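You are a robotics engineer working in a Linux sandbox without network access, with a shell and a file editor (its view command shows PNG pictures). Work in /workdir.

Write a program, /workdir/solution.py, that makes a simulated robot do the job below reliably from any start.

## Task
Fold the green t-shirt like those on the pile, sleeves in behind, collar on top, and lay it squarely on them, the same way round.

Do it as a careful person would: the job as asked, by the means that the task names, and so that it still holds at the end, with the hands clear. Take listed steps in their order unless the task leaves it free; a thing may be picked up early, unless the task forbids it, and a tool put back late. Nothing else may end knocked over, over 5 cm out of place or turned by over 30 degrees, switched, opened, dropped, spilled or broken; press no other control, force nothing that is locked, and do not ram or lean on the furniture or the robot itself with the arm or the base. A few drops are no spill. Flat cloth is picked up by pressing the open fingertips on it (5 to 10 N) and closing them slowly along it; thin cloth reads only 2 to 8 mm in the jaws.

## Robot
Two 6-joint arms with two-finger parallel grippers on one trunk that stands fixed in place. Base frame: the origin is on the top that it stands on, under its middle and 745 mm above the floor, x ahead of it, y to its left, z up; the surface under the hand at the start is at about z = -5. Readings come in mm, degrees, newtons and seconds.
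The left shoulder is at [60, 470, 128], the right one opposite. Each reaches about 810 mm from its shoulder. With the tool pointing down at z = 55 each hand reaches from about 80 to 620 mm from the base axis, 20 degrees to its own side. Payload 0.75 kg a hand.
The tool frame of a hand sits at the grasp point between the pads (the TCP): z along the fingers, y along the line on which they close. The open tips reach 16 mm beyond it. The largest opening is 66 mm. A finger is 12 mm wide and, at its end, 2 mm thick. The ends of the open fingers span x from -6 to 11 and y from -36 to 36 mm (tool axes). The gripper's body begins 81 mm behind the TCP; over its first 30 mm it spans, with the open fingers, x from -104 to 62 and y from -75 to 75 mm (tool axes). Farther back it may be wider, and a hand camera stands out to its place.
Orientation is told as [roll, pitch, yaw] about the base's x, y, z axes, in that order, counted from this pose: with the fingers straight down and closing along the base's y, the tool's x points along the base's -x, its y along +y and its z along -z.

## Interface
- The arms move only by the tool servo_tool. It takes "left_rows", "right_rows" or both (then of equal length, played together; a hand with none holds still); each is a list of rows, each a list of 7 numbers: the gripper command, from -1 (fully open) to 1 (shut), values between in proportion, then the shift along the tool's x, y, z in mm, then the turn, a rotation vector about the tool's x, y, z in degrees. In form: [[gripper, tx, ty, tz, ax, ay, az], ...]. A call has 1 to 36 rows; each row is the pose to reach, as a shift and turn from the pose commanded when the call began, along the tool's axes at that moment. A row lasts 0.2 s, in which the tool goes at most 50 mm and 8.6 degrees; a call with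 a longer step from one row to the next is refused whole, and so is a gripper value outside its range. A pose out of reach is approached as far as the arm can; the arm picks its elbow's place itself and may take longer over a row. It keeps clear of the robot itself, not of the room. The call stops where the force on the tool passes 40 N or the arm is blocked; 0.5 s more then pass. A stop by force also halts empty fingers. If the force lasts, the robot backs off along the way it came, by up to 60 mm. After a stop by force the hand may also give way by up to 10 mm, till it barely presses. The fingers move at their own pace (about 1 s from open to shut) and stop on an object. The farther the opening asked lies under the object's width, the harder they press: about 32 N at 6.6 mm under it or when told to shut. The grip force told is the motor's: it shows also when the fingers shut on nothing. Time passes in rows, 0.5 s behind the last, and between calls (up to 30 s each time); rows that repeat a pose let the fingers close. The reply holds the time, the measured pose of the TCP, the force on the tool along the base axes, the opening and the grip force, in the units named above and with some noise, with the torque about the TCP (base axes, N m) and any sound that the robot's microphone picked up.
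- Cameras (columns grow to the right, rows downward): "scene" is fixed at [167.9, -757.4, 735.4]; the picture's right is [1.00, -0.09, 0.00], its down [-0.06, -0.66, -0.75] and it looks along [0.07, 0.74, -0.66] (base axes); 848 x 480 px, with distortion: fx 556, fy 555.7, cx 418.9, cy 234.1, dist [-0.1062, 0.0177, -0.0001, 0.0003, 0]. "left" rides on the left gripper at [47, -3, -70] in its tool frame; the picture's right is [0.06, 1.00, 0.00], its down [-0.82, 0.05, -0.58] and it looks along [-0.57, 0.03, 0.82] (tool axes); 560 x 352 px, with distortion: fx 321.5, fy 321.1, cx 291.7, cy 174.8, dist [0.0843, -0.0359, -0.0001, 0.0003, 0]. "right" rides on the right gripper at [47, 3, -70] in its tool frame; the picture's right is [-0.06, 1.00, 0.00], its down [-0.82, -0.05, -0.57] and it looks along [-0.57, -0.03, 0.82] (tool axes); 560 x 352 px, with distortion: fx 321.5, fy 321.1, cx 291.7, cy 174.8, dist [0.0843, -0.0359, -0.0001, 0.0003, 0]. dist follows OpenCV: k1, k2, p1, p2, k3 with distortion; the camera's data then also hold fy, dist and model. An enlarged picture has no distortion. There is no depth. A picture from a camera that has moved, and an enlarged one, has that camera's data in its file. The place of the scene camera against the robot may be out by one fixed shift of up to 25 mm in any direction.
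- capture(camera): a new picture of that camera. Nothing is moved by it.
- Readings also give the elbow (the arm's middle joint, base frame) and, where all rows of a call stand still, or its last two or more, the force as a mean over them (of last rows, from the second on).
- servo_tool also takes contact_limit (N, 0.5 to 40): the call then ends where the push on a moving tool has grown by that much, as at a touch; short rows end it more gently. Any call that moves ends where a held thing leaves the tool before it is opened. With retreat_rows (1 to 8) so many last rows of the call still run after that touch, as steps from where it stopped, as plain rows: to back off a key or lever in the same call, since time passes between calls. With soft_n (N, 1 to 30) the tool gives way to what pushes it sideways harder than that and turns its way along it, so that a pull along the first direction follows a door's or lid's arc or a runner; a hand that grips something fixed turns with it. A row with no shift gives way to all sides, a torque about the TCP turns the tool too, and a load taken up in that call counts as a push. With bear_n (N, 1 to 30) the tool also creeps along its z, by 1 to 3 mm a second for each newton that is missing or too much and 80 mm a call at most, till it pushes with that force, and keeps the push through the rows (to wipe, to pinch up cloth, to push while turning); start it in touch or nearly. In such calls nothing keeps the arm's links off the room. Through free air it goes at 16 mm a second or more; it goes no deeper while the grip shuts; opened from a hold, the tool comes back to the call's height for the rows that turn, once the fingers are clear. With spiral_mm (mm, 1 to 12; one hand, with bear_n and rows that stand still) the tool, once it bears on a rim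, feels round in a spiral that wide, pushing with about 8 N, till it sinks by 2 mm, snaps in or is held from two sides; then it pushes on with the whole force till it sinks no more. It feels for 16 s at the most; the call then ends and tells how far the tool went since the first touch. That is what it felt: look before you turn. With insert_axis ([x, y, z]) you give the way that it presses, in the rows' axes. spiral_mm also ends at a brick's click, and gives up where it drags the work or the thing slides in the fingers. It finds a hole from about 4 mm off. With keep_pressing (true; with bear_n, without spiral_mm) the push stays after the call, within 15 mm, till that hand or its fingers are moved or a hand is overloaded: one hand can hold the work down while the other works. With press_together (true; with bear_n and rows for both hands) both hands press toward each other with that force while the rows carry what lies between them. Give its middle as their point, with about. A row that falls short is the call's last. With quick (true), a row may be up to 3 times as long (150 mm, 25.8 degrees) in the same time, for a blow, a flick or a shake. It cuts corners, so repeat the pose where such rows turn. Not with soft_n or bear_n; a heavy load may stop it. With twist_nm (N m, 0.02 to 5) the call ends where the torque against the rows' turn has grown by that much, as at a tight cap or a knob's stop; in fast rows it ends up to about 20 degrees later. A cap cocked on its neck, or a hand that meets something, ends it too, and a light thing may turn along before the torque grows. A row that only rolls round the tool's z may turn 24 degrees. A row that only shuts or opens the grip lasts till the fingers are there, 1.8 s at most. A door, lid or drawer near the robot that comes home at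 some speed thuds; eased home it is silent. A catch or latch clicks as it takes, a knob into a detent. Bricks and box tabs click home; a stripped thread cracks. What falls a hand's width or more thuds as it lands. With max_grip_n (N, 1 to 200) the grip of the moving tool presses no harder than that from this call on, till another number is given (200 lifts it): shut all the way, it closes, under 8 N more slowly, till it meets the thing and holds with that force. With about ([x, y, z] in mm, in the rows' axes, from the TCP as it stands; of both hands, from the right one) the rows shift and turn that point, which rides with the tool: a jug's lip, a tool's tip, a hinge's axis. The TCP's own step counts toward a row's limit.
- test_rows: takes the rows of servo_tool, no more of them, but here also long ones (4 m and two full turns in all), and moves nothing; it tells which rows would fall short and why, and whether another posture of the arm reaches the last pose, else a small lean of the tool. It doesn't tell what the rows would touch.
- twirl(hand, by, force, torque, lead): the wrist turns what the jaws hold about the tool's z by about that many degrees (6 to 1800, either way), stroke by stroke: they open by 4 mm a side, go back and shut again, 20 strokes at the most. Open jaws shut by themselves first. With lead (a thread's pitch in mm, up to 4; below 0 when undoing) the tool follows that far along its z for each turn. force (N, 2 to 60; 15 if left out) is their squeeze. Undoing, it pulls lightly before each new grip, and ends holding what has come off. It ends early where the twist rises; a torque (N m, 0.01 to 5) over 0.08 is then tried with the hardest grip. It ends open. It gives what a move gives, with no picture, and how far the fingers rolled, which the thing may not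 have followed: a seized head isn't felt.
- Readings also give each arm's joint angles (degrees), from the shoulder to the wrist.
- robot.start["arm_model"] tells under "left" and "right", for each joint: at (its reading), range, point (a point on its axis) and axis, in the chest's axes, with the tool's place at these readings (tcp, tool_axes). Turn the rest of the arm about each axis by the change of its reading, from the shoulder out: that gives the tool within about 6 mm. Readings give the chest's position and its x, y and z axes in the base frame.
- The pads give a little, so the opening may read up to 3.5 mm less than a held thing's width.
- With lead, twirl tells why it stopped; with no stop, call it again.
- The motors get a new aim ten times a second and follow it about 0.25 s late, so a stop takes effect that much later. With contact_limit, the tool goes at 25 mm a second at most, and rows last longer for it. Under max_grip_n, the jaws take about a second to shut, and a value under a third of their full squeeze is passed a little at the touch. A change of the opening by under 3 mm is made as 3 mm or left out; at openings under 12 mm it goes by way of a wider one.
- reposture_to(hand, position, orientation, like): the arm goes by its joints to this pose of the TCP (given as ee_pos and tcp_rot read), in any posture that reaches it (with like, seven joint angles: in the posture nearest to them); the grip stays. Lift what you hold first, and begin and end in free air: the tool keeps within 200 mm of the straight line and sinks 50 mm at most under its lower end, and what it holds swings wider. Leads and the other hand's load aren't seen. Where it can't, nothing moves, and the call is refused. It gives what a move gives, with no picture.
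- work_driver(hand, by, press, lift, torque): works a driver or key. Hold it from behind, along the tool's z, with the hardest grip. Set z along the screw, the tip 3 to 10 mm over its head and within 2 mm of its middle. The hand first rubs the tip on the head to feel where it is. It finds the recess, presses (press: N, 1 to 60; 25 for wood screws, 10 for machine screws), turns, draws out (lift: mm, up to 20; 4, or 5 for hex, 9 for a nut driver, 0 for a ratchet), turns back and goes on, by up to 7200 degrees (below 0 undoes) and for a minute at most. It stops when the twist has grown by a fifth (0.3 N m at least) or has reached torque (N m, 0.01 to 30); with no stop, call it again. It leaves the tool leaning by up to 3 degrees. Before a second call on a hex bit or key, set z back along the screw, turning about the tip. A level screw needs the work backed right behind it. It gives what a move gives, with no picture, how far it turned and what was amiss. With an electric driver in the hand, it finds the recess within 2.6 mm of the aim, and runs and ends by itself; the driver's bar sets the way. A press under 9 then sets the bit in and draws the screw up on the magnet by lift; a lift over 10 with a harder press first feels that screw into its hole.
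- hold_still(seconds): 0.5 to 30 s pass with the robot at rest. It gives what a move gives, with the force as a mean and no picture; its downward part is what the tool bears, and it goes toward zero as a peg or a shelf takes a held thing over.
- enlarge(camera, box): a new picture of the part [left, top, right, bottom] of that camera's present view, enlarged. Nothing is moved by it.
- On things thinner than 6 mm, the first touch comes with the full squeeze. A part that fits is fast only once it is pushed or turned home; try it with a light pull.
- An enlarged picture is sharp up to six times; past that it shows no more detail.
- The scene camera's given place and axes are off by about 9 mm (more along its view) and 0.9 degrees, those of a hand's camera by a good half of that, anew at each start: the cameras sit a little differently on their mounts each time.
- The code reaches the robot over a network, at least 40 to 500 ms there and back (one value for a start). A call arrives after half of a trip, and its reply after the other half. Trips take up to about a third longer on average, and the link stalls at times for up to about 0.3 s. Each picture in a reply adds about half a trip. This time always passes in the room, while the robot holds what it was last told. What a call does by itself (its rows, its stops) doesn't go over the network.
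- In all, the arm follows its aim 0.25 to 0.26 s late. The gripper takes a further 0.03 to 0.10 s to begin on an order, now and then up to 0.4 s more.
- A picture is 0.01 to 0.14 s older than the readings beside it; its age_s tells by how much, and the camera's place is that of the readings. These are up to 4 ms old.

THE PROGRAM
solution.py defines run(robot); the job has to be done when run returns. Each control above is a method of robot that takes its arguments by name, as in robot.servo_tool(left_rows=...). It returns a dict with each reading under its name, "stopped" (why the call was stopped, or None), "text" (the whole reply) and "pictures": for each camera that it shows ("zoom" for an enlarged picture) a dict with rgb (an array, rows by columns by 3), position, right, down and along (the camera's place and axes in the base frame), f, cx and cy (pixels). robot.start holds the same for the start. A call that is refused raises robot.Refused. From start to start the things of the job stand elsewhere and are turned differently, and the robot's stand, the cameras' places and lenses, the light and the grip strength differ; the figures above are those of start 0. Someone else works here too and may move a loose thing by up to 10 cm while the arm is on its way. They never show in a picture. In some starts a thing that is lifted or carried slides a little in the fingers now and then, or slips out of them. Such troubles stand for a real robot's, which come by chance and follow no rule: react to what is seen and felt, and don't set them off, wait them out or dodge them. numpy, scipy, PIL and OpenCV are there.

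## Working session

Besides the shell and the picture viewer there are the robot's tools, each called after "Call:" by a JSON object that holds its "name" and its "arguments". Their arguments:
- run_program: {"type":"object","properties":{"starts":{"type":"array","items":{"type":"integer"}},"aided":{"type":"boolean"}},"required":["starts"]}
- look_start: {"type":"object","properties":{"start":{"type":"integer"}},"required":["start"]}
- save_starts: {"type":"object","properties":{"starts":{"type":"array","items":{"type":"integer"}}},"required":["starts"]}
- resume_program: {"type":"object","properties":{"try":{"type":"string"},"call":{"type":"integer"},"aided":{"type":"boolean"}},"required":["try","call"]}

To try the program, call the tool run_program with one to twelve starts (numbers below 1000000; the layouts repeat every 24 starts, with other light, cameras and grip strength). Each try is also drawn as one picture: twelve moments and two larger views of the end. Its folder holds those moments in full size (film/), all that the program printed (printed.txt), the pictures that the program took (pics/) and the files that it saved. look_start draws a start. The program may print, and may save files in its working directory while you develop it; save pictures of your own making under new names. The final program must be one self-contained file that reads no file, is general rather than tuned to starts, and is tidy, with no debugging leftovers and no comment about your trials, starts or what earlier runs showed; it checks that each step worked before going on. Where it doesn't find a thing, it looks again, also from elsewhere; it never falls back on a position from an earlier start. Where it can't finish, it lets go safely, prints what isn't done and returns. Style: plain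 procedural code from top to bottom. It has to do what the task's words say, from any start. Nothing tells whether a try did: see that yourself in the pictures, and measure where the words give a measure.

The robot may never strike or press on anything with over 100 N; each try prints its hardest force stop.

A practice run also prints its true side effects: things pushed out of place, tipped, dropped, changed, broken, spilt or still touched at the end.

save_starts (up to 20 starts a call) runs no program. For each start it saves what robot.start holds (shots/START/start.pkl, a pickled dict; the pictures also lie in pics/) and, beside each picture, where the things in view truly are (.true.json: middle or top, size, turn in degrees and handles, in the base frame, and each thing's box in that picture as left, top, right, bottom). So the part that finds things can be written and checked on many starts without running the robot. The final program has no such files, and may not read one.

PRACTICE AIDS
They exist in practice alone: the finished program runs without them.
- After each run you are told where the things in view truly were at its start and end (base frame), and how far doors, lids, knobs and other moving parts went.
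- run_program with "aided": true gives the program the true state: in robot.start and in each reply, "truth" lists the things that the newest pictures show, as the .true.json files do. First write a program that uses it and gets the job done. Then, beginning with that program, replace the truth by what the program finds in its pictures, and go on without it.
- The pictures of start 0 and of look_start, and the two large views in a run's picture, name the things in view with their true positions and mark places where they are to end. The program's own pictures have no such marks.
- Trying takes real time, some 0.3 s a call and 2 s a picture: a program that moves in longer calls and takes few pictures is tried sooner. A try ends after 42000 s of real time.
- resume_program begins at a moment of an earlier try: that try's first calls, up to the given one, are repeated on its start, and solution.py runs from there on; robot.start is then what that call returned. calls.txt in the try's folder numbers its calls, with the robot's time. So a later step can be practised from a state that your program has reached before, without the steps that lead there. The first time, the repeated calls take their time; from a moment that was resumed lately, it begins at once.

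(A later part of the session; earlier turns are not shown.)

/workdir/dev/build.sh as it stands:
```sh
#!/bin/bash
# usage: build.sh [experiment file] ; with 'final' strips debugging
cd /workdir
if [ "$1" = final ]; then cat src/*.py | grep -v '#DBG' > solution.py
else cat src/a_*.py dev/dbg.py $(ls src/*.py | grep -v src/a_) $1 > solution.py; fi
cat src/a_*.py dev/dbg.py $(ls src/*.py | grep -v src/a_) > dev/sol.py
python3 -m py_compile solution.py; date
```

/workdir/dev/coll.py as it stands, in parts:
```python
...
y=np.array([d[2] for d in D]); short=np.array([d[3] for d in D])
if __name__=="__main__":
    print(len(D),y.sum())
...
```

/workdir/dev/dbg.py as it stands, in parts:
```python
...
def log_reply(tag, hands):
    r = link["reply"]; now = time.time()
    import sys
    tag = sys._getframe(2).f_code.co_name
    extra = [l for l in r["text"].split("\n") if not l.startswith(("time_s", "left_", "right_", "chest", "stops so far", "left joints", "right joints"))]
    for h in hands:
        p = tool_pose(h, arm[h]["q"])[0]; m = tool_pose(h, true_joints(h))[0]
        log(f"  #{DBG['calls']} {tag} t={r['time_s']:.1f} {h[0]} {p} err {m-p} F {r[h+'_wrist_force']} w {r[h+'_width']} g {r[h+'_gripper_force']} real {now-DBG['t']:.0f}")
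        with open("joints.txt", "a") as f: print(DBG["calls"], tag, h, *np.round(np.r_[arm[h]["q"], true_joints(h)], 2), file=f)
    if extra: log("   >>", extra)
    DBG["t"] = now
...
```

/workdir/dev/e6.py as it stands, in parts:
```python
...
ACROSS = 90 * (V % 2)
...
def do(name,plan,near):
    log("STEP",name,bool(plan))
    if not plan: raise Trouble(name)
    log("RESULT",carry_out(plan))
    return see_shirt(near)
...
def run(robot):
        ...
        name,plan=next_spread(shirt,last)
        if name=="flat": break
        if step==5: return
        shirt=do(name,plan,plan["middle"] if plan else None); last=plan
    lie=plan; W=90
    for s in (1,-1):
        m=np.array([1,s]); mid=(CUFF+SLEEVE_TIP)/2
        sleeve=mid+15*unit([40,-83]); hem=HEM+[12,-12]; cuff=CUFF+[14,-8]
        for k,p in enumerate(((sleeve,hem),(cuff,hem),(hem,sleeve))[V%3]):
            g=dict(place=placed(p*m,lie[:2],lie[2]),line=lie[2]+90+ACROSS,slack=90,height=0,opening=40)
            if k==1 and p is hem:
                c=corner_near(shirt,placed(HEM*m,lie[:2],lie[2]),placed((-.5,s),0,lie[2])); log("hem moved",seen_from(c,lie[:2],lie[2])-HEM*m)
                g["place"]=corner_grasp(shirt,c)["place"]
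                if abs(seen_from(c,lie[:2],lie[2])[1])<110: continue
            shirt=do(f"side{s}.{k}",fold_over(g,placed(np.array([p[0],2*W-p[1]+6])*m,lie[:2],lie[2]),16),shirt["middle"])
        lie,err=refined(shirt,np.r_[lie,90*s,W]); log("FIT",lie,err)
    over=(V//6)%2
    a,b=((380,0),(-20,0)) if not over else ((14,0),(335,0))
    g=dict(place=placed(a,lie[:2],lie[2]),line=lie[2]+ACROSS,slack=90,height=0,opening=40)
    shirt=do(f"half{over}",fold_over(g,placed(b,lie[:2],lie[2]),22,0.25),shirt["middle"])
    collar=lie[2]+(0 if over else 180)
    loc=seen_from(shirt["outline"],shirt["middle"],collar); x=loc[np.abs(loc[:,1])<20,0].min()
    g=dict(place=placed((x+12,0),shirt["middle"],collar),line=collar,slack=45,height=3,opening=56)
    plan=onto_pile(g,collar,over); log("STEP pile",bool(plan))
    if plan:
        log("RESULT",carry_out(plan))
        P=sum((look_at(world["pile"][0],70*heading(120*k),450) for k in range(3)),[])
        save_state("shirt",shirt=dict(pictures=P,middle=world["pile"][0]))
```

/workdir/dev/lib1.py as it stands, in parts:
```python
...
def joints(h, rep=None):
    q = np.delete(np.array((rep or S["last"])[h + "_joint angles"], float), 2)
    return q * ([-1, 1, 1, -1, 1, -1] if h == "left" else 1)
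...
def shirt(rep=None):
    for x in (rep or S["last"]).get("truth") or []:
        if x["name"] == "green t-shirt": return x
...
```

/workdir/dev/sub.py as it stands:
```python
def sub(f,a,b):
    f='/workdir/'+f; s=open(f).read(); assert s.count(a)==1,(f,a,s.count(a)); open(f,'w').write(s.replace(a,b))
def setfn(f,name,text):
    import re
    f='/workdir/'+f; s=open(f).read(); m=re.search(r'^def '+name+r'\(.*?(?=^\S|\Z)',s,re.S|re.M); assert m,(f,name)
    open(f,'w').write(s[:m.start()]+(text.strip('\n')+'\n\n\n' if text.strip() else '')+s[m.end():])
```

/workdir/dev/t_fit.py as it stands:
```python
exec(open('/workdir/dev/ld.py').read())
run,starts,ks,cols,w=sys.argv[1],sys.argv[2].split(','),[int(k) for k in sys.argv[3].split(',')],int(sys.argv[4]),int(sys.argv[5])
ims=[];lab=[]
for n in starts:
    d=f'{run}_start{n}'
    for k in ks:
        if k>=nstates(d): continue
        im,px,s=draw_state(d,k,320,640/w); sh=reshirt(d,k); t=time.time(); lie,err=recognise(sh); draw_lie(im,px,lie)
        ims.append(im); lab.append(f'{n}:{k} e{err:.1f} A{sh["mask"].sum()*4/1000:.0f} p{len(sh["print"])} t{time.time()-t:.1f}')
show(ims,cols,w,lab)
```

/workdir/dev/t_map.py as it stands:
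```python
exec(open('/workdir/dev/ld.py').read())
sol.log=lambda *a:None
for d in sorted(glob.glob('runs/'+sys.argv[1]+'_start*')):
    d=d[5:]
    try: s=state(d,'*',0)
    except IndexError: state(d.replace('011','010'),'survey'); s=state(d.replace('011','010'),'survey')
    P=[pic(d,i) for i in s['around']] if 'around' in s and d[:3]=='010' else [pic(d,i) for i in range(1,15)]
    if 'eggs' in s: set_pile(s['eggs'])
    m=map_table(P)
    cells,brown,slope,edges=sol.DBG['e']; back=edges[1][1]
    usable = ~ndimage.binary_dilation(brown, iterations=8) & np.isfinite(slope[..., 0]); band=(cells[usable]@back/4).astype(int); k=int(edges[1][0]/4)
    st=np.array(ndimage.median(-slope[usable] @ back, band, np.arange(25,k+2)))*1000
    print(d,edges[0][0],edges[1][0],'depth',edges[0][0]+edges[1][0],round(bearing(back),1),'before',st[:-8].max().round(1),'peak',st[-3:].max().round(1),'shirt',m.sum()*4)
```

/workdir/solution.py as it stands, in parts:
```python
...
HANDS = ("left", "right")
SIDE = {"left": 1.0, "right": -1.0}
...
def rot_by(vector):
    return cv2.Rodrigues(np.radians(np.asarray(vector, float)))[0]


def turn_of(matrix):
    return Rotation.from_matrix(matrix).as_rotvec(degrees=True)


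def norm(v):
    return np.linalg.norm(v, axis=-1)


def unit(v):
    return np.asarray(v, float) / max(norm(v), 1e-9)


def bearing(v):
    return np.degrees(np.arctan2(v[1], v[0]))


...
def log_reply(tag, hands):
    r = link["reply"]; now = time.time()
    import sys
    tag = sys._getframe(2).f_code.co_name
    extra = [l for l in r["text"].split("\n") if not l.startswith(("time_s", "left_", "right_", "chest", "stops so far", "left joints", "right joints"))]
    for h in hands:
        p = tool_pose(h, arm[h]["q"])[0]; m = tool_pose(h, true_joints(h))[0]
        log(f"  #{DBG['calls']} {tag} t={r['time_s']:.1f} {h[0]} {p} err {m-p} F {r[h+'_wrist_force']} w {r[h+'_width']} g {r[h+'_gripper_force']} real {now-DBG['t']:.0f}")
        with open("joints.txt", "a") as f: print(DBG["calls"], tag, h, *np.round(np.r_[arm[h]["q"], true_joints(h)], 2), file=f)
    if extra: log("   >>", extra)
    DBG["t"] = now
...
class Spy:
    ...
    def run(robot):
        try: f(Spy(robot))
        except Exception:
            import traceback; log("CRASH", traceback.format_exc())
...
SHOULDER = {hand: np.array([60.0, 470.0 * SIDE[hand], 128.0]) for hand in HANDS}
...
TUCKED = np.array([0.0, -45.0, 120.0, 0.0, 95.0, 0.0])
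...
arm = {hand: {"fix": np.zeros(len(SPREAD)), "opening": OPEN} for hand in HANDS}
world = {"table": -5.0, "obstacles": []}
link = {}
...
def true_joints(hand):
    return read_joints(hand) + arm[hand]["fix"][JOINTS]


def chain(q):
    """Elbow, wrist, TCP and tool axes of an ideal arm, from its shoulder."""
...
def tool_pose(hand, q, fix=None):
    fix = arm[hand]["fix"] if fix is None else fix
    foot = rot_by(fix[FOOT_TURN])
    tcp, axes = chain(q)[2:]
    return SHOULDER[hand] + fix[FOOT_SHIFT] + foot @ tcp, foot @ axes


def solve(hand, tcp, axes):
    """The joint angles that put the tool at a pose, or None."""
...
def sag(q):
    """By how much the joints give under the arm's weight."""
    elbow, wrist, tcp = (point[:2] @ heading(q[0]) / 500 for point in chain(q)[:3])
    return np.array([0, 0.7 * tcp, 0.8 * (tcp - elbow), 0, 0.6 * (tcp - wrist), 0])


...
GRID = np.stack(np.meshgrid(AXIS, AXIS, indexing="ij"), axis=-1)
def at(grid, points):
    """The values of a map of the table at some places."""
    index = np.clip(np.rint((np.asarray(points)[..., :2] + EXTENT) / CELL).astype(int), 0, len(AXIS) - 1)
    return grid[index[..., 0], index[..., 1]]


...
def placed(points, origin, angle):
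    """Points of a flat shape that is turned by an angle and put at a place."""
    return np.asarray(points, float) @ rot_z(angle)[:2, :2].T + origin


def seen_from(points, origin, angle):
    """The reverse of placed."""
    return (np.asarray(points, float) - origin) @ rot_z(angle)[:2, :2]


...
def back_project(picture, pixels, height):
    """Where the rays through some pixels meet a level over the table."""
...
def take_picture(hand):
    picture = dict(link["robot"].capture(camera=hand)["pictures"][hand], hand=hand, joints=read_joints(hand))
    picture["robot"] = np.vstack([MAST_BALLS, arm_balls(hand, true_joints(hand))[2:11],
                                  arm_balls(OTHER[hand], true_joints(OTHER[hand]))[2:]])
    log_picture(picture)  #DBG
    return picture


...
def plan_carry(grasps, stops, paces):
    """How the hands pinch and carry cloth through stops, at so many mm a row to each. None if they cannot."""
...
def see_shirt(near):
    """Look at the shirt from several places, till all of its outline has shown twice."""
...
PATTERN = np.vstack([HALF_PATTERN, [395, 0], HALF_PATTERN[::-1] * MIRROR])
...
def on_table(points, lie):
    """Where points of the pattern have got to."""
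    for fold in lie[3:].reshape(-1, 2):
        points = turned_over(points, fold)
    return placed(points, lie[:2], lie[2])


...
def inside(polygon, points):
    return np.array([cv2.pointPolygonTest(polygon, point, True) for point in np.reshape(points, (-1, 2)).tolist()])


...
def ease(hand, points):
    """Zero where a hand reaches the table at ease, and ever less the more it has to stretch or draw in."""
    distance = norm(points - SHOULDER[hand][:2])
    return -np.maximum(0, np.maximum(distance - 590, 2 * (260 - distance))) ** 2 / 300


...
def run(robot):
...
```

```bash
cd /workdir && cat > dev/mock.py <<'E'
# dry run of solution.py on a mock robot: python3 dev/mock.py RUNDIR [lie x,y,angle]
import sys, importlib.util, numpy as np, cv2, pickle, gzip, glob, time
from scipy.spatial.transform import Rotation
spec=importlib.util.spec_from_file_location('S','/workdir/solution.py'); S=importlib.util.module_from_spec(spec); spec.loader.exec_module(S)
class Mock:
    class Refused(Exception): pass
    def __init__(s,d):
        s.d=d; st=pickle.load(gzip.open(sorted(glob.glob(f'/workdir/runs/{d}/state_*.pkz'))[0])); s.st=st
        s.q={h:S.TUCKED.copy() for h in S.HANDS}; s.w={h:66. for h in S.HANDS}; s.t=0
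        s.p=pickle.load(open(f'/workdir/runs/{d}/p001.pkl','rb')); s.held={}
        g=np.stack(np.meshgrid(np.arange(0,405,3.),np.arange(-240,241,3.)),-1).reshape(-1,2); s.uv=g[S.inside(S.PATTERN.astype(np.float32),g)>=0]
        s.ink=np.min([S.norm((s.uv-(235,y))*[.75,1]) for y in (-41,0,41)],0)<16
        s.start=s.reply()
    def lay(s,lie,up=False): s.xy=S.on_table(s.uv,np.array(lie,float)); s.up=np.full(len(s.uv),up); s.z=np.zeros(len(s.uv))
    def reply(s):
        r=dict(stopped=None,text='',time_s=s.t,pictures={})
        for h in S.HANDS:
            m=-S.SIDE[h]; r[h+'_joint angles']=np.insert(s.q[h]*[m,1,1,m,1,m],2,0).tolist(); r[h+'_width']=s.w[h]; r[h+'_wrist_force']=[0,0,0]; r[h+'_gripper_force']=30*(s.w[h]<5)
        return r
    def ik(s,h,tcp,axes):
        f=S.arm[h]['fix']; R=S.JOINT_RANGE; S.arm[h]['fix']=0*f; S.JOINT_RANGE=R+[-12,12]; q=S.solve(h,tcp+S.SHOULDER[h],axes); S.arm[h]['fix']=f; S.JOINT_RANGE=R; assert q is not None; return q
    def reposture_to(s,hand,position,orientation,like): return s.reply()
    def tip(s,h): t,a=S.tool_pose(h,s.q[h]+S.arm[h]['fix'][:6]); return t+a@S.TIP
    def servo_tool(s,quick=False,left_rows=None,right_rows=None,**kw):
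        k=3 if quick else 1; rel={}
        for h,rows in (('left',left_rows),('right',right_rows)):
            if not rows: continue
            assert len(rows)<=36; o,f=S.chain(s.q[h]-S.sag(s.q[h]))[2:]; last=np.zeros(7)
            for r in map(np.array,rows):
                if S.norm(r[1:4]-last[1:4])>50*k or S.norm(S.turn_of(S.rot_by(last[4:]).T@S.rot_by(r[4:])))>8.6*k or abs(r[0])>1: raise s.Refused(f'{r} {last}')
                last=r; q=s.ik(h,o+f@r[1:4],f@S.rot_by(r[4:])); s.q[h]=q+S.sag(q); w=(1-r[0])*33
                if w<1 and h not in s.held and s.w[h]>1 and S.norm(s.xy-s.tip(h)[:2]).min()<10: s.held[h]=[s.tip(h)]
                if h in s.held: s.held[h].append(s.tip(h))
                if w>5 and h in s.held: rel[h]=np.array(s.held.pop(h))
                s.w[h]=3. if h in s.held else w
        s.t+=.5+.2*len(left_rows or right_rows)
        if rel: s.cloth(list(rel.values()))
        return s.reply()
    def cloth(s,ways):
        a=np.array([w[0,:2] for w in ways]); b=np.array([w[-1,:2] for w in ways]); top=max(w[:,2].max() for w in ways)
        if top<45 or top>200:
            if len(ways)==2: s.xy=S.placed(s.xy-a.mean(0),b.mean(0),S.bearing(b[1]-b[0])-S.bearing(a[1]-a[0]))
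            elif top>200 and S.norm(b[0]-S.world['pile'][0])<150: s.xy=S.placed(s.xy-a[0],b[0],S.world['pile'][1]-S.bearing(s.xy.mean(0)-a[0]))
            else: s.xy=s.xy+b[0]-a[0]
        else:
            out=S.unit(a.mean(0)-b.mean(0)); d=(s.xy-(a+b).mean(0)/2)@out; m=d>0
            s.xy[m]-=2*d[m,None]*out; s.up[m]^=True; s.z[m]=2*s.z.max()+1-s.z[m]
    def capture(s,camera):
        h=camera; off,mount=s.st['arm'][h]['mount']; t,a=S.chain(s.q[h])[2:]; c=a@mount
        p={k:s.p[k] for k in ('f','fy','cx','cy','dist')}; p.update(position=t+S.SHOULDER[h]+a@off,right=c[:,0],down=c[:,1],along=c[:,2])
        tex=np.full(S.GRID.shape[:2]+(3,),200,np.uint8); i=np.argsort(s.z); ij=((s.xy[i]+S.EXTENT)/S.CELL).astype(int).clip(0,898); col=np.where((s.ink&s.up)[i,None],[220,200,180],[50,110,60])
        for d in ((0,0),(0,1),(1,0),(1,1)): tex[ij[:,0]+d[0],ij[:,1]+d[1]]=col
        px=np.stack(np.meshgrid(np.arange(560.),np.arange(352.)),-1).reshape(-1,2); pp=dict(p,hand=h,joints=s.q[h])
        rgb=S.at(tex,S.back_project(pp,px,3)); w=S.back_project(pp,px,36); l=S.seen_from(w[:,:2],*s.st['world']['pile'])
        rgb[np.all(np.abs(l)<S.PILE_SIZE/2,1)]=(50,110,60)
        for y,c in ((41,(240,150,60)),(0,(230,230,220)),(-41,(150,190,240))): rgb[S.norm((l-(-60,y))*[.75,1])<16]=c
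        p['rgb']=rgb.reshape(352,560,3); r=s.reply(); r['pictures']={h:p}; return r
if __name__=='__main__':
    m=Mock(sys.argv[1]); m.lay(eval(sys.argv[2]))
    def survey(robot):
        S.link.update(robot=robot,reply=robot.start); S.world.update(m.st['world'])
        for h in S.HANDS: S.arm[h].update(m.st['arm'][h]); S.arm[h].update(q=S.true_joints(h),unsure=True,opening=66)
        return S.see_shirt(m.xy.mean(0))
    S.survey=survey
    for a in sys.argv[3:]: exec(a,S.__dict__)
    t=time.time(); S.run(m); print('real',time.time()-t,'sim',m.t)
E
python3 dev/t_map.py 011 ; python3 dev/mock.py 011_start0 330,400,-90 V=7 2>&1 | grep -v '^  #' | cut -c1-220
```

```text
011_start0 80.0 672.0 depth 752.0 -2.5 before 3.8 peak 111.3 shirt 30864
011_start12 264.0 480.0 depth 744.0 -171.0 before 4.8 peak 153.0 shirt 31952
011_start13 116.0 628.0 depth 744.0 -12.0 before 5.1 peak 89.7 shirt 30400
011_start16 168.0 580.0 depth 748.0 8.0 before 5.6 peak 168.5 shirt 30016
011_start19 120.0 628.0 depth 748.0 -11.0 before 5.3 peak 114.8 shirt 32304
011_start2 108.0 644.0 depth 752.0 -6.0 before 4.3 peak 86.5 shirt 31264
011_start21 120.0 628.0 depth 748.0 -1.0 before 6.3 peak 132.0 shirt 30464
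011_start23 260.0 488.0 depth 748.0 -5.5 before 4.3 peak 180.6 shirt 32048
011_start3 288.0 460.0 depth 748.0 -164.5 before 6.7 peak 188.3 shirt 31760
011_start4 96.0 656.0 depth 752.0 -7.5 before 2.4 peak 117.1 shirt 29792
011_start5 64.0 688.0 depth 752.0 8.0 before 3.9 peak 110.5 shirt 29648
011_start9 112.0 636.0 depth 748.0 6.0 before 6.2 peak 148.5 shirt 31216
   >> ['']
   >> ['']
   >> ['']
   >> ['']
   >> ['']
   >> ['']
   >> ['']
   >> ['']
FIT [330.1 401.2 270.1] 0.782641874815667
STEP side1.0 True
PLAN l [522.3 174.4   0.  360.1  -0.    0. ] -> [324.3 174.2  16.  360.1  -0.    0. ]
   >> ['']
   >> ['']
   >> ['']
   >> ['']
   >> ['']
   >> ['']
   >> ['']
RESULT True
   >> ['']
   >> ['']
   >> ['']
   >> ['']
   >> ['']
   >> ['']
hem moved [ -0.7 -72.1]
FIT [329.7 401.3 270.1  90.9  88.2] 0.7273272943543161
STEP side-1.0 True
PLAN l [138.3 173.8   0.  360.1  -0.    0. ] -> [336.3 174.3  16.  360.1  -0.    0. ]
   >> ['']
   >> ['']
   >> ['']
   >> ['']
   >> ['']
   >> ['']
RESULT True
   >> ['']
   >> ['']
   >> ['']
   >> ['']
   >> ['']
   >> ['']
hem moved [ 1.  70.3]
FIT [330.3 401.3 270.2  90.8  87.8 -91.3  89.5] 0.6830607319696874
STEP half1 True
PLAN l [330.4 387.3   0.  270.2   0.    0. ] -> [331.3  66.3  22.  270.2   0.    0. ]
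   >> ['']
   >> ['']
   >> ['']
   >> ['']
   >> ['']
   >> ['']
RESULT True
   >> ['']
   >> ['']
   >> ['']
   >> ['']
   >> ['']
STEP pile True
PLAN l [329.  216.1   3.  450.2  -0.   -0. ] -> [  64.5 -147.5   50.   341.8    0.3  -40. ]
   >> ['']
   >> ['']
   >> ['']
   >> ['']
   >> ['']
   >> ['']
   >> ['']
   >> ['']
RESULT True
   >> ['']
   >> ['']
   >> ['']
real 6.748455047607422 sim 115.49999999999999
```

```bash
cd /workdir && python3 - <<'E'
exec(open('dev/sub.py').read())
setfn('src/i_fold.py','fold_over','''
def fold_over(grasps, targets, landing, rise=0.33):
    """A plan to turn cloth over with one hand or both, along low arches from the pinches to their targets."""
    arches = []
    for grasp, target in zip(grasps, targets):
        span = target - grasp["place"]
        peak = rise * norm(span)
        arches.append(np.array([[*(grasp["place"] + share * span), height, 0] for share, height in (
            (0.08, 0.35 * peak + 5), (0.33, peak + 5), (0.6, peak + 10), (0.87, 0.45 * peak + landing), (1, landing))]))
    for hands in sorted((HANDS, HANDS[::-1]), key=lambda hands: -sum(ease(hand, arch[:, :2]).sum()
                                                                   for hand, arch in zip(hands, arches))):
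        plan = plan_carry(dict(zip(hands, grasps)), dict(zip(hands, arches)), (25, 35, 35, 35, 25))
        if plan:
            return plan
    return None
''')
sub('dev/e6.py','''        for k,p in enumerate(((sleeve,hem),(cuff,hem),(hem,sleeve))[V%3]):
''','''        both=V%4>=2 and fold_over([dict(place=placed(p*m,lie[:2],lie[2]),line=lie[2]+90+ACROSS,slack=90,height=0,opening=40) for p in (sleeve,hem)],[placed(np.array([p[0],2*W-p[1]+6])*m,lie[:2],lie[2]) for p in (sleeve,hem)],16)
        if both: shirt=do(f"side{s}.both",both,shirt["middle"])
        for k,p in enumerate(() if both else ((sleeve,hem),(cuff,hem),(hem,sleeve))[V%3]):
''')
sub('dev/e6.py','fold_over(g,placed(np.array([p[0],2*W-p[1]+6])*m,lie[:2],lie[2]),16)','fold_over([g],[placed(np.array([p[0],2*W-p[1]+6])*m,lie[:2],lie[2])],16)')
sub('dev/e6.py','fold_over(g,placed(b,lie[:2],lie[2]),22,0.25)','fold_over([g],[placed(b,lie[:2],lie[2])],22,0.25)')
sub('dev/dbg.py','if not l.startswith(','if l and not l.startswith(')
E
dev/build.sh dev/e6.py; python3 dev/mock.py 011_start0 330,0,90 V=2 2>&1 | grep -v '^  #' | cut -c1-220
```

```text
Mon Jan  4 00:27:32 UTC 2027
FIT [330.1   0.6  90. ] 0.6248533366970048
STEP side1.both True
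PLAN l [123.7 261.7   0.  180.   -0.   -0. ] -> [350.7 261.6  16.  180.   -0.   -0. ] r [182.1  12.7   0.  180.   -0.   -0. ] -> [292.1  12.6  16.  180.   -0.   -0. ]
RESULT True
FIT [330.4   0.4  90.   89.9  94.5] 0.6149904451561202
STEP side-1.both True
PLAN l [536.7 261.5   0.  180.    0.   -0. ] -> [309.7 261.4  16.  180.    0.   -0. ] r [478.4  12.5   2.9 360.   -0.   20. ] -> [368.4  12.4  16.  360.   -0.   20. ]
RESULT True
FIT [334.1  -0.   90.6  89.4  98.2 -91.3  85.4] 0.4279131287780042
STEP half0 True
PLAN l [330.4 380.    0.   90.6  -0.   -0. ] -> [334.3 -20.   22.   90.6  -0.   -0. ]
RESULT True
STEP pile True
PLAN l [330.  170.2   3.  270.6   0.    0. ] -> [  64.5 -147.5   50.   341.8    0.3  -40. ]
RESULT True
real 6.085161209106445 sim 110.69999999999996
```

Call:
{"name": "run_program", "arguments": {"starts": [23,19,16,9,5,13,0,21,2,4,1,7], "aided": true}}

```text
start 23: the program ran to its end; ended at 356 s after 200 calls; force stops 3, the hardest at 49 N; side effects: none; picture: runs/013_start23/film.png
truly, at the start (base frame, mm): green t-shirt middle [-11.0, 150.0, 12.0], its own corners (two of the hem, then the upper outer ends) [[-66.0, 151.0, -6.0], [-5.0, 153.0, -8.0], [-9.0, 80.0, -8.0], [1.0, 272.0, -8.0]], the middle of its top edge [46.0, 161.0, -7.0], 22% lying open; washing basket middle [326.0, -312.0, 56.0], turned -91.0 degrees; porch cactus middle [466.0, 700.0, 71.0], turned -95.0 degrees
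truly, at the end (base frame, mm): green t-shirt middle [250.0, 122.0, -2.0], its own corners (two of the hem, then the upper outer ends) [[206.0, 367.0, -8.0], [33.0, 141.0, -5.0], [173.0, -77.0, -6.0], [503.0, 212.0, 7.0]], the middle of its top edge [273.0, 146.0, -8.0], 69% lying open; folded green t-shirt middle [-43.0, -234.0, 22.0], turned -65.0 degrees; folded green t-shirt middle [-42.0, -246.0, 1.0], turned -68.0 degrees

start 19: the program ran to its end; ended at 425 s after 188 calls; force stops 0; side effects: none; picture: runs/013_start19/film.png
truly, at the start (base frame, mm): green t-shirt middle [126.0, 107.0, 12.0], its own corners (two of the hem, then the upper outer ends) [[74.0, 86.0, -7.0], [130.0, 113.0, -8.0], [155.0, 43.0, -9.0], [88.0, 224.0, -8.0]], the middle of its top edge [173.0, 140.0, -8.0], 22% lying open; porch cactus middle [650.0, 497.0, 71.0], turned -101.0 degrees; folded green t-shirt middle [61.0, -235.0, 21.0], turned -70.0 degrees; folded green t-shirt middle [61.0, -246.0, 0.0], turned -73.0 degrees
truly, at the end (base frame, mm): green t-shirt middle [326.0, 77.0, -3.0], its own corners (two of the hem, then the upper outer ends) [[569.0, 178.0, 3.0], [511.0, -123.0, 2.0], [256.0, 6.0, -9.0], [298.0, 197.0, 3.0]], the middle of its top edge [148.0, 128.0, -8.0], 82% lying open; folded green t-shirt middle [61.0, -235.0, 21.0], turned -70.0 degrees; folded green t-shirt middle [61.0, -246.0, 0.0], turned -73.0 degrees; washing basket middle [399.0, -493.0, 55.0], turned -97.0 degrees

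start 16: the program ran to its end; ended at 357 s after 193 calls; force stops 0; side effects: none; picture: runs/013_start16/film.png
truly, at the start (base frame, mm): green t-shirt middle [49.0, 179.0, 21.0], its own corners (two of the hem, then the upper outer ends) [[-1.0, 155.0, 2.0], [53.0, 185.0, 1.0], [82.0, 117.0, 0.0], [3.0, 293.0, 1.0]], the middle of its top edge [94.0, 215.0, 1.0], 22% lying open; washing basket middle [481.0, -293.0, 64.0], turned -77.0 degrees; porch cactus middle [388.0, 725.0, 80.0], turned -81.0 degrees
truly, at the end (base frame, mm): green t-shirt middle [283.0, 195.0, 5.0], its own corners (two of the hem, then the upper outer ends) [[442.0, 384.0, 31.0], [347.0, 156.0, 1.0], [8.0, 200.0, 7.0], [463.0, 47.0, 6.0]], the middle of its top edge [207.0, 41.0, 3.0], 70% lying open; folded green t-shirt middle [37.0, -198.0, 31.0], turned -68.0 degrees; folded green t-shirt middle [39.0, -200.0, 9.0], turned -71.0 degrees

start 9: the program ran to its end; ended at 321 s after 169 calls; force stops 0; side effects: none; picture: runs/013_start9/film.png
truly, at the start (base frame, mm): green t-shirt middle [99.0, 229.0, 19.0], its own corners (two of the hem, then the upper outer ends) [[44.0, 222.0, 1.0], [104.0, 234.0, -1.0], [112.0, 161.0, -1.0], [90.0, 352.0, -1.0]], the middle of its top edge [153.0, 250.0, -1.0], 22% lying open; washing basket middle [524.0, -251.0, 63.0], turned -80.0 degrees; folded green t-shirt middle [165.0, -208.0, 29.0], turned -88.0 degrees; folded green t-shirt middle [165.0, -220.0, 8.0], turned -91.0 degrees
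truly, at the end (base frame, mm): green t-shirt middle [262.0, 177.0, 7.0], its own corners (two of the hem, then the upper outer ends) [[19.0, 105.0, 8.0], [306.0, 47.0, 4.0], [343.0, 358.0, 2.0], [313.0, -7.0, 0.0]], the middle of its top edge [408.0, 238.0, -1.0], 49% lying open; folded green t-shirt middle [165.0, -208.0, 29.0], turned -88.0 degrees; folded green t-shirt middle [165.0, -220.0, 8.0], turned -91.0 degrees

start 5: the program ran to its end; ended at 378 s after 191 calls; force stops 0; side effects: none; picture: runs/013_start5/film.png
truly, at the start (base frame, mm): green t-shirt middle [125.0, 191.0, 16.0], its own corners (two of the hem, then the upper outer ends) [[73.0, 170.0, -3.0], [129.0, 196.0, -4.0], [154.0, 127.0, -5.0], [86.0, 308.0, -4.0]], the middle of its top edge [172.0, 224.0, -4.0], 22% lying open; washing basket middle [583.0, -278.0, 59.0], turned -78.0 degrees; folded green t-shirt middle [170.0, -216.0, 25.0], turned -99.0 degrees; folded green t-shirt middle [166.0, -224.0, 4.0], turned -102.0 degrees; porch cactus middle [494.0, 739.0, 75.0], turned -82.0 degrees
truly, at the end (base frame, mm): green t-shirt middle [364.0, 73.0, -2.0], its own corners (two of the hem, then the upper outer ends) [[361.0, -181.0, -2.0], [133.0, -31.0, -4.0], [228.0, 292.0, 4.0], [589.0, 10.0, 14.0]], the middle of its top edge [475.0, 232.0, -3.0], 94% lying open; folded green t-shirt middle [170.0, -216.0, 25.0], turned -99.0 degrees; folded green t-shirt middle [166.0, -224.0, 4.0], turned -102.0 degrees

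start 13: the program ran to its end; ended at 398 s after 189 calls; force stops 0; side effects: none; picture: runs/013_start13/film.png
truly, at the start (base frame, mm): green t-shirt middle [173.0, 47.0, 13.0], its own corners (two of the hem, then the upper outer ends) [[121.0, 27.0, -5.0], [177.0, 52.0, -7.0], [201.0, -17.0, -7.0], [137.0, 165.0, -7.0]], the middle of its top edge [221.0, 79.0, -7.0], 22% lying open; washing basket middle [397.0, -477.0, 57.0], turned -98.0 degrees; folded green t-shirt middle [126.0, -259.0, 23.0], turned -108.0 degrees; folded green t-shirt middle [121.0, -272.0, 2.0], turned -111.0 degrees
truly, at the end (base frame, mm): green t-shirt middle [252.0, 236.0, -1.0], its own corners (two of the hem, then the upper outer ends) [[303.0, 140.0, 9.0], [9.0, 104.0, 4.0], [324.0, 21.0, -2.0], [340.0, 496.0, 13.0]], the middle of its top edge [413.0, 265.0, -5.0], 65% lying open; folded green t-shirt middle [126.0, -259.0, 23.0], turned -108.0 degrees; folded green t-shirt middle [121.0, -272.0, 2.0], turned -111.0 degrees

start 0: the program ran to its end; ended at 374 s after 191 calls; force stops 0; side effects: none; picture: runs/013_start0/film.png
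truly, at the start (base frame, mm): green t-shirt middle [154.0, 87.0, 16.0], its own corners (two of the hem, then the upper outer ends) [[99.0, 80.0, -2.0], [159.0, 91.0, -4.0], [166.0, 18.0, -4.0], [148.0, 210.0, -4.0]], the middle of its top edge [208.0, 106.0, -3.0], 22% lying open; washing basket middle [514.0, -386.0, 60.0], turned -88.0 degrees; porch cactus middle [605.0, 631.0, 75.0], turned -92.0 degrees; folded green t-shirt middle [165.0, -178.0, 26.0], turned -108.0 degrees; folded green t-shirt middle [160.0, -185.0, 5.0], turned -111.0 degrees
truly, at the end (base frame, mm): green t-shirt middle [356.0, 179.0, 0.0], its own corners (two of the hem, then the upper outer ends) [[623.0, 217.0, -2.0], [477.0, -58.0, 8.0], [180.0, 37.0, 0.0], [379.0, 384.0, -4.0]], the middle of its top edge [186.0, 280.0, -4.0], 92% lying open; folded green t-shirt middle [165.0, -178.0, 26.0], turned -108.0 degrees

start 21: the program ran to its end; ended at 331 s after 160 calls; force stops 0; side effects: none; picture: runs/013_start21/film.png
truly, at the start (base frame, mm): green t-shirt middle [88.0, 206.0, 13.0], its own corners (two of the hem, then the upper outer ends) [[34.0, 192.0, -5.0], [93.0, 211.0, -7.0], [109.0, 139.0, -7.0], [65.0, 327.0, -7.0]], the middle of its top edge [139.0, 232.0, -7.0], 22% lying open; washing basket middle [478.0, -303.0, 57.0], turned -86.0 degrees; folded green t-shirt middle [166.0, -163.0, 23.0], turned -83.0 degrees; folded green t-shirt middle [168.0, -167.0, 2.0], turned -85.0 degrees
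truly, at the end (base frame, mm): green t-shirt middle [255.0, 164.0, 5.0], its own corners (two of the hem, then the upper outer ends) [[431.0, 225.0, 9.0], [328.0, 386.0, -7.0], [272.0, 65.0, 37.0], [268.0, -6.0, -2.0]], the middle of its top edge [71.0, 64.0, 5.0], 51% lying open; folded green t-shirt middle [166.0, -163.0, 23.0], turned -83.0 degrees; folded green t-shirt middle [168.0, -167.0, 2.0], turned -85.0 degrees

start 2: the program ran to its end; ended at 377 s after 194 calls; force stops 0; side effects: none; picture: runs/013_start2/film.png
truly, at the start (base frame, mm): green t-shirt middle [164.0, 107.0, 13.0], its own corners (two of the hem, then the upper outer ends) [[112.0, 87.0, -6.0], [169.0, 112.0, -7.0], [193.0, 43.0, -8.0], [129.0, 225.0, -7.0]], the middle of its top edge [213.0, 139.0, -7.0], 22% lying open; washing basket middle [459.0, -429.0, 56.0], turned -92.0 degrees; folded green t-shirt middle [94.0, -242.0, 22.0], turned -96.0 degrees
truly, at the end (base frame, mm): green t-shirt middle [304.0, 106.0, -4.0], its own corners (two of the hem, then the upper outer ends) [[572.0, 124.0, -7.0], [421.0, -132.0, -1.0], [148.0, 24.0, -2.0], [304.0, 265.0, -8.0]], the middle of its top edge [140.0, 211.0, -7.0], 88% lying open; folded green t-shirt middle [94.0, -242.0, 22.0], turned -96.0 degrees; folded green t-shirt middle [92.0, -251.0, 1.0], turned -98.0 degrees; washing basket middle [459.0, -429.0, 56.0], turned -92.0 degrees

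start 4: the program ran to its end; ended at 365 s after 175 calls; force stops 0; side effects: none; picture: runs/013_start4/film.png
truly, at the start (base frame, mm): green t-shirt middle [157.0, 136.0, 13.0], its own corners (two of the hem, then the upper outer ends) [[108.0, 111.0, -6.0], [161.0, 142.0, -7.0], [192.0, 75.0, -8.0], [109.0, 249.0, -8.0]], the middle of its top edge [202.0, 173.0, -7.0], 22% lying open; washing basket middle [474.0, -320.0, 56.0], turned -93.0 degrees; folded green t-shirt middle [198.0, -208.0, 22.0], turned -90.0 degrees; folded green t-shirt middle [200.0, -212.0, 1.0], turned -93.0 degrees
truly, at the end (base frame, mm): green t-shirt middle [364.0, 181.0, -2.0], its own corners (two of the hem, then the upper outer ends) [[615.0, 271.0, -2.0], [542.0, -17.0, 7.0], [256.0, 64.0, -8.0], [330.0, 283.0, -8.0]], the middle of its top edge [191.0, 238.0, -7.0], 81% lying open; folded green t-shirt middle [198.0, -223.0, 22.0], turned -100.0 degrees; folded green t-shirt middle [184.0, -232.0, 1.0], turned -98.0 degrees

start 1: the program ran to its end; ended at 355 s after 175 calls; force stops 0; side effects: none; picture: runs/013_start1/film.png
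truly, at the start (base frame, mm): green t-shirt middle [149.0, 182.0, 13.0], its own corners (two of the hem, then the upper outer ends) [[98.0, 162.0, -6.0], [154.0, 187.0, -7.0], [178.0, 118.0, -8.0], [112.0, 299.0, -8.0]], the middle of its top edge [197.0, 214.0, -7.0], 22% lying open; washing basket middle [450.0, -338.0, 56.0], turned -97.0 degrees; folded green t-shirt middle [143.0, -234.0, 22.0], turned -124.0 degrees; folded green t-shirt middle [137.0, -235.0, 1.0], turned -127.0 degrees
truly, at the end (base frame, mm): green t-shirt middle [338.0, 180.0, -3.0], its own corners (two of the hem, then the upper outer ends) [[590.0, 215.0, 1.0], [476.0, -50.0, 0.0], [246.0, 69.0, 2.0], [320.0, 349.0, -8.0]], the middle of its top edge [170.0, 254.0, -6.0], 85% lying open; washing basket middle [450.0, -338.0, 56.0], turned -97.0 degrees

start 7: the program ran to its end; ended at 387 s after 171 calls; force stops 0; side effects: none; picture: runs/013_start7/film.png
truly, at the start (base frame, mm): green t-shirt middle [142.0, 130.0, 12.0], its own corners (two of the hem, then the upper outer ends) [[93.0, 104.0, -6.0], [146.0, 136.0, -8.0], [179.0, 71.0, -8.0], [90.0, 242.0, -8.0]], the middle of its top edge [185.0, 169.0, -8.0], 22% lying open; washing basket middle [540.0, -311.0, 56.0], turned -85.0 degrees; folded green t-shirt middle [166.0, -179.0, 22.0], turned -85.0 degrees; folded green t-shirt middle [168.0, -185.0, 1.0], turned -87.0 degrees
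truly, at the end (base frame, mm): green t-shirt middle [383.0, 159.0, -2.0], its own corners (two of the hem, then the upper outer ends) [[423.0, 255.0, -8.0], [181.0, 95.0, -8.0], [332.0, -88.0, -2.0], [585.0, 326.0, 13.0]], the middle of its top edge [386.0, 165.0, -4.0], 58% lying open; folded green t-shirt middle [166.0, -179.0, 22.0], turned -85.0 degrees; folded green t-shirt middle [168.0, -185.0, 1.0], turned -87.0 degrees
```

```bash
cd /workdir; for s in 23 19 16 9 5 13 0 21 2 4 1 7; do echo "== $s: $(grep -E '^(STEP|RESULT|CRASH|FIT|OPTIONS)' runs/013_start$s/log.txt | sed -E 's/^FIT.*\] ([0-9]+\.[0-9]).*/[\1]/; s/STEP //; s/RESULT True/ok/; s/RESULT False/FAIL/; s/OPTIONS up (.).* over (.)[a-z]* \{.*/u\1o\2/; s/ True//' | tr '\n' ' ')"; done; python3 dev/t_fit.py 013 19,5,0,2 1,2,3,4,5 5 330
```

```text
== 23: [58.4] heap ok [28.2] two ok [8.6] uFoF uFoT hems FAIL [9.3] uToT uToF hems FAIL [10.7] uToT uToF hems FAIL [8.7] uToT uToF 
== 19: [66.6] heap ok [21.7] two ok [11.9] heap ok [33.2] two ok [9.7] uFoF shoulders ok [11.1] 
== 16: [55.6] heap ok [21.3] two ok [8.7] uFoF hems ok [11.4] heap ok [30.6] two ok [6.4] uFoF 
== 9: [58.6] heap ok [45.3] one ok [24.4] two ok [29.9] heap ok [19.4] two ok [13.7] 
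== 5: [51.1] heap ok [26.9] one ok [26.4] two ok [8.9] uToT sideA ok [7.9] uFoF sideB ok [7.0] uFoF 
== 13: [54.8] heap ok [28.0] two ok [8.8] uFoF shoulders ok [11.4] heap ok [20.1] two ok [5.2] uToT 
== 0: [61.9] heap ok [37.9] one ok [33.2] two ok [5.5] uToT sideA ok [7.9] uFoF shoulders ok [8.7] uFoF 
== 21: [60.5] heap ok [23.3] two ok [7.8] uToT shoulders ok [18.4] heap ok [25.2] two ok [12.9] 
== 2: [59.9] heap ok [11.2] two ok [3.0] uFoF shoulders ok [8.9] uToT shoulders ok [10.0] uFoF shoulders ok [8.7] uFoF 
== 4: [58.5] heap ok [22.8] two ok [9.9] uToT hems ok [5.7] uFoF shoulders ok [10.1] uFoF shoulders ok [10.1] uFoF 
== 1: [59.8] heap ok [25.6] two ok [3.2] uFoF shoulders ok [8.6] uFoF shoulders ok [7.5] uFoF shoulders ok [8.2] uFoF 
== 7: [54.2] heap ok [29.7] two ok [10.3] uFoF hems ok [18.2] heap ok [30.2] two ok [12.0] 
```

View /workdir/v/m.png

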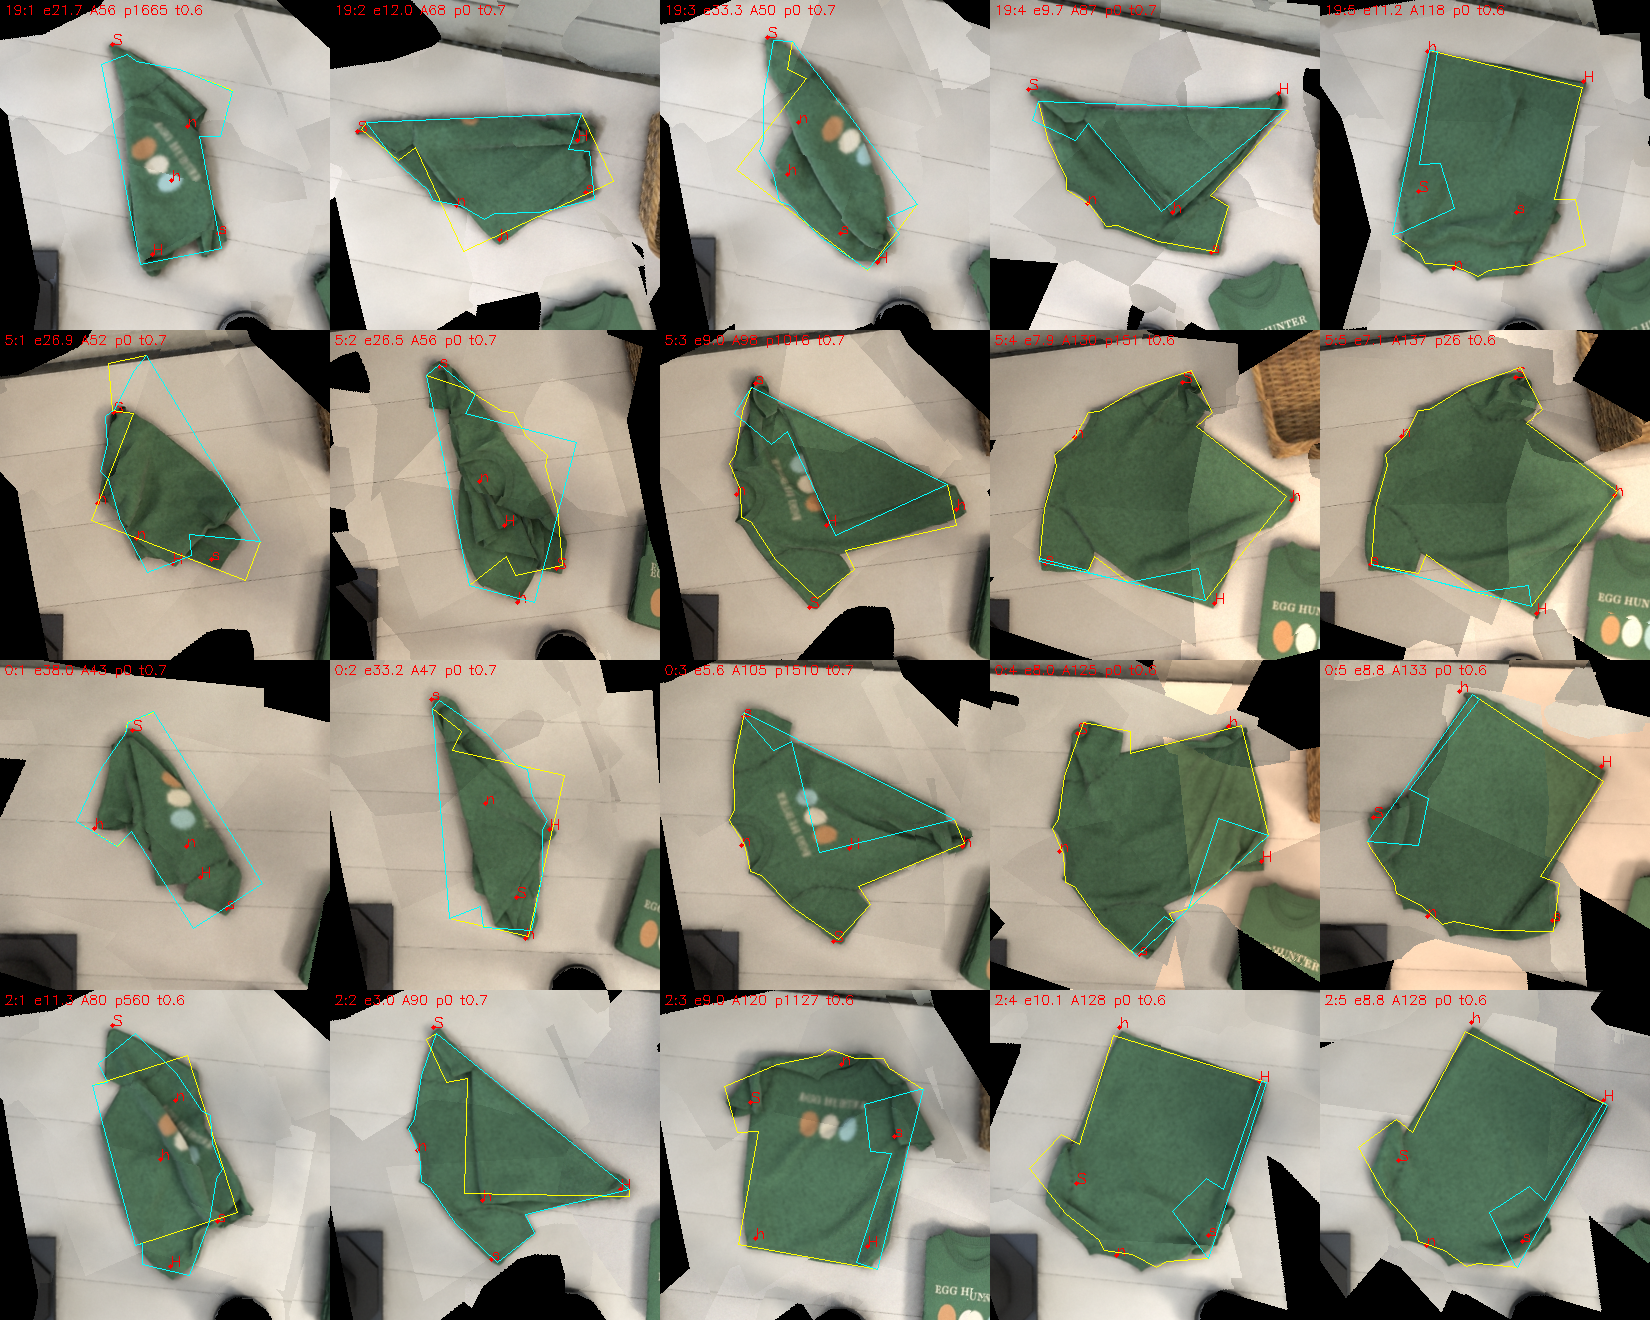

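```bash
cd /workdir && python3 dev/t_fit.py 013 16,13,21,4,1,7 2,3,4,5 6 280; grep -A12 'STEP hems' runs/013_start23/log.txt | head -16 | cut -c1-250
```

```text
STEP hems True
PLAN r [ 34.2 128.8   1.4 198.8  -3.2   9.5] -> [ -9.  165.5  12.  176.5 -14.4  13.8] l [196.6 339.    0.  -87.6   0.    0. ] -> [ 249.   314.5   12.  -109.9   10.     0.1]
  #125 go_to t=230.6 l [ 63.  316.7 264.3] err [ 0.7 -3.3  2.1] F [-2.0, -3.5, 2.9] w 65.6 g 0.1 real 17
  #126 go_to t=233.2 r [ 34.3 128.5  72.8] err [-0.7 -4.   1.8] F [0.3, -12.3, -0.9] w 39.8 g 0.1 real 3
  #127 go_to t=235.2 l [194.1 338.9  71.2] err [-0.8 -1.3  0.1] F [0.7, -1.3, 2.2] w 39.6 g 0.1 real 1
  #128 pinch t=236.8 r [ 33.8 128.1   2.5] err [0. 0. 0.] F [0.4, -3.7, 0.7] w 39.8 g 0.0 real 22
  #128 pinch t=236.8 l [198.4 334.    8.8] err [0. 0. 0.] F [-1.7, 1.3, 7.8] w 39.6 g 0.2 real 22
   >> ['stopped in row 4 (left hand): the force on the tool passed its limit at 45 N (the readings are from after the stop); the commanded pose is now the measured one']
  #129 play t=238.1 r [ 33.8 128.1   2.5] err [-3.9 -0.5 -0.1] F [-0.2, 3.8, -1.0] w 65.7 g 0.1 real 34
  #129 play t=238.1 l [198.4 334.    8.8] err [ 0.3 -1.   0.4] F [-0.8, -2.4, 5.7] w 65.1 g 0.0 real 34
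  #130 play t=239.1 r [ 35.6 123.1  72. ] err [-7.1  0.3  1.8] F [-0.2, 0.2, -3.8] w 65.8 g 0.2 real 18
  #131 go_to t=239.9 r [ 28.5 123.4  73.9] err [1.7 0.4 0. ] F [1.0, -0.9, 1.0] w 65.8 g 0.0 real 15
  #132 play t=240.8 l [198.  334.5  78.8] err [ 0.8  1.1 -1.1] F [-0.4, 0.4, -2.9] w 65.6 g 0.1 real 18
--
STEP hems True
PLAN l [200.5 341.    0.  -88.3   0.    0. ] -> [ 249.   314.5   12.  -107.4   10.     0.1] r [ 32.7 146.9   1.4 191.2  -1.9   9.8] -> [ -9.  165.5  12.  172.  -14.4  13.8]
```

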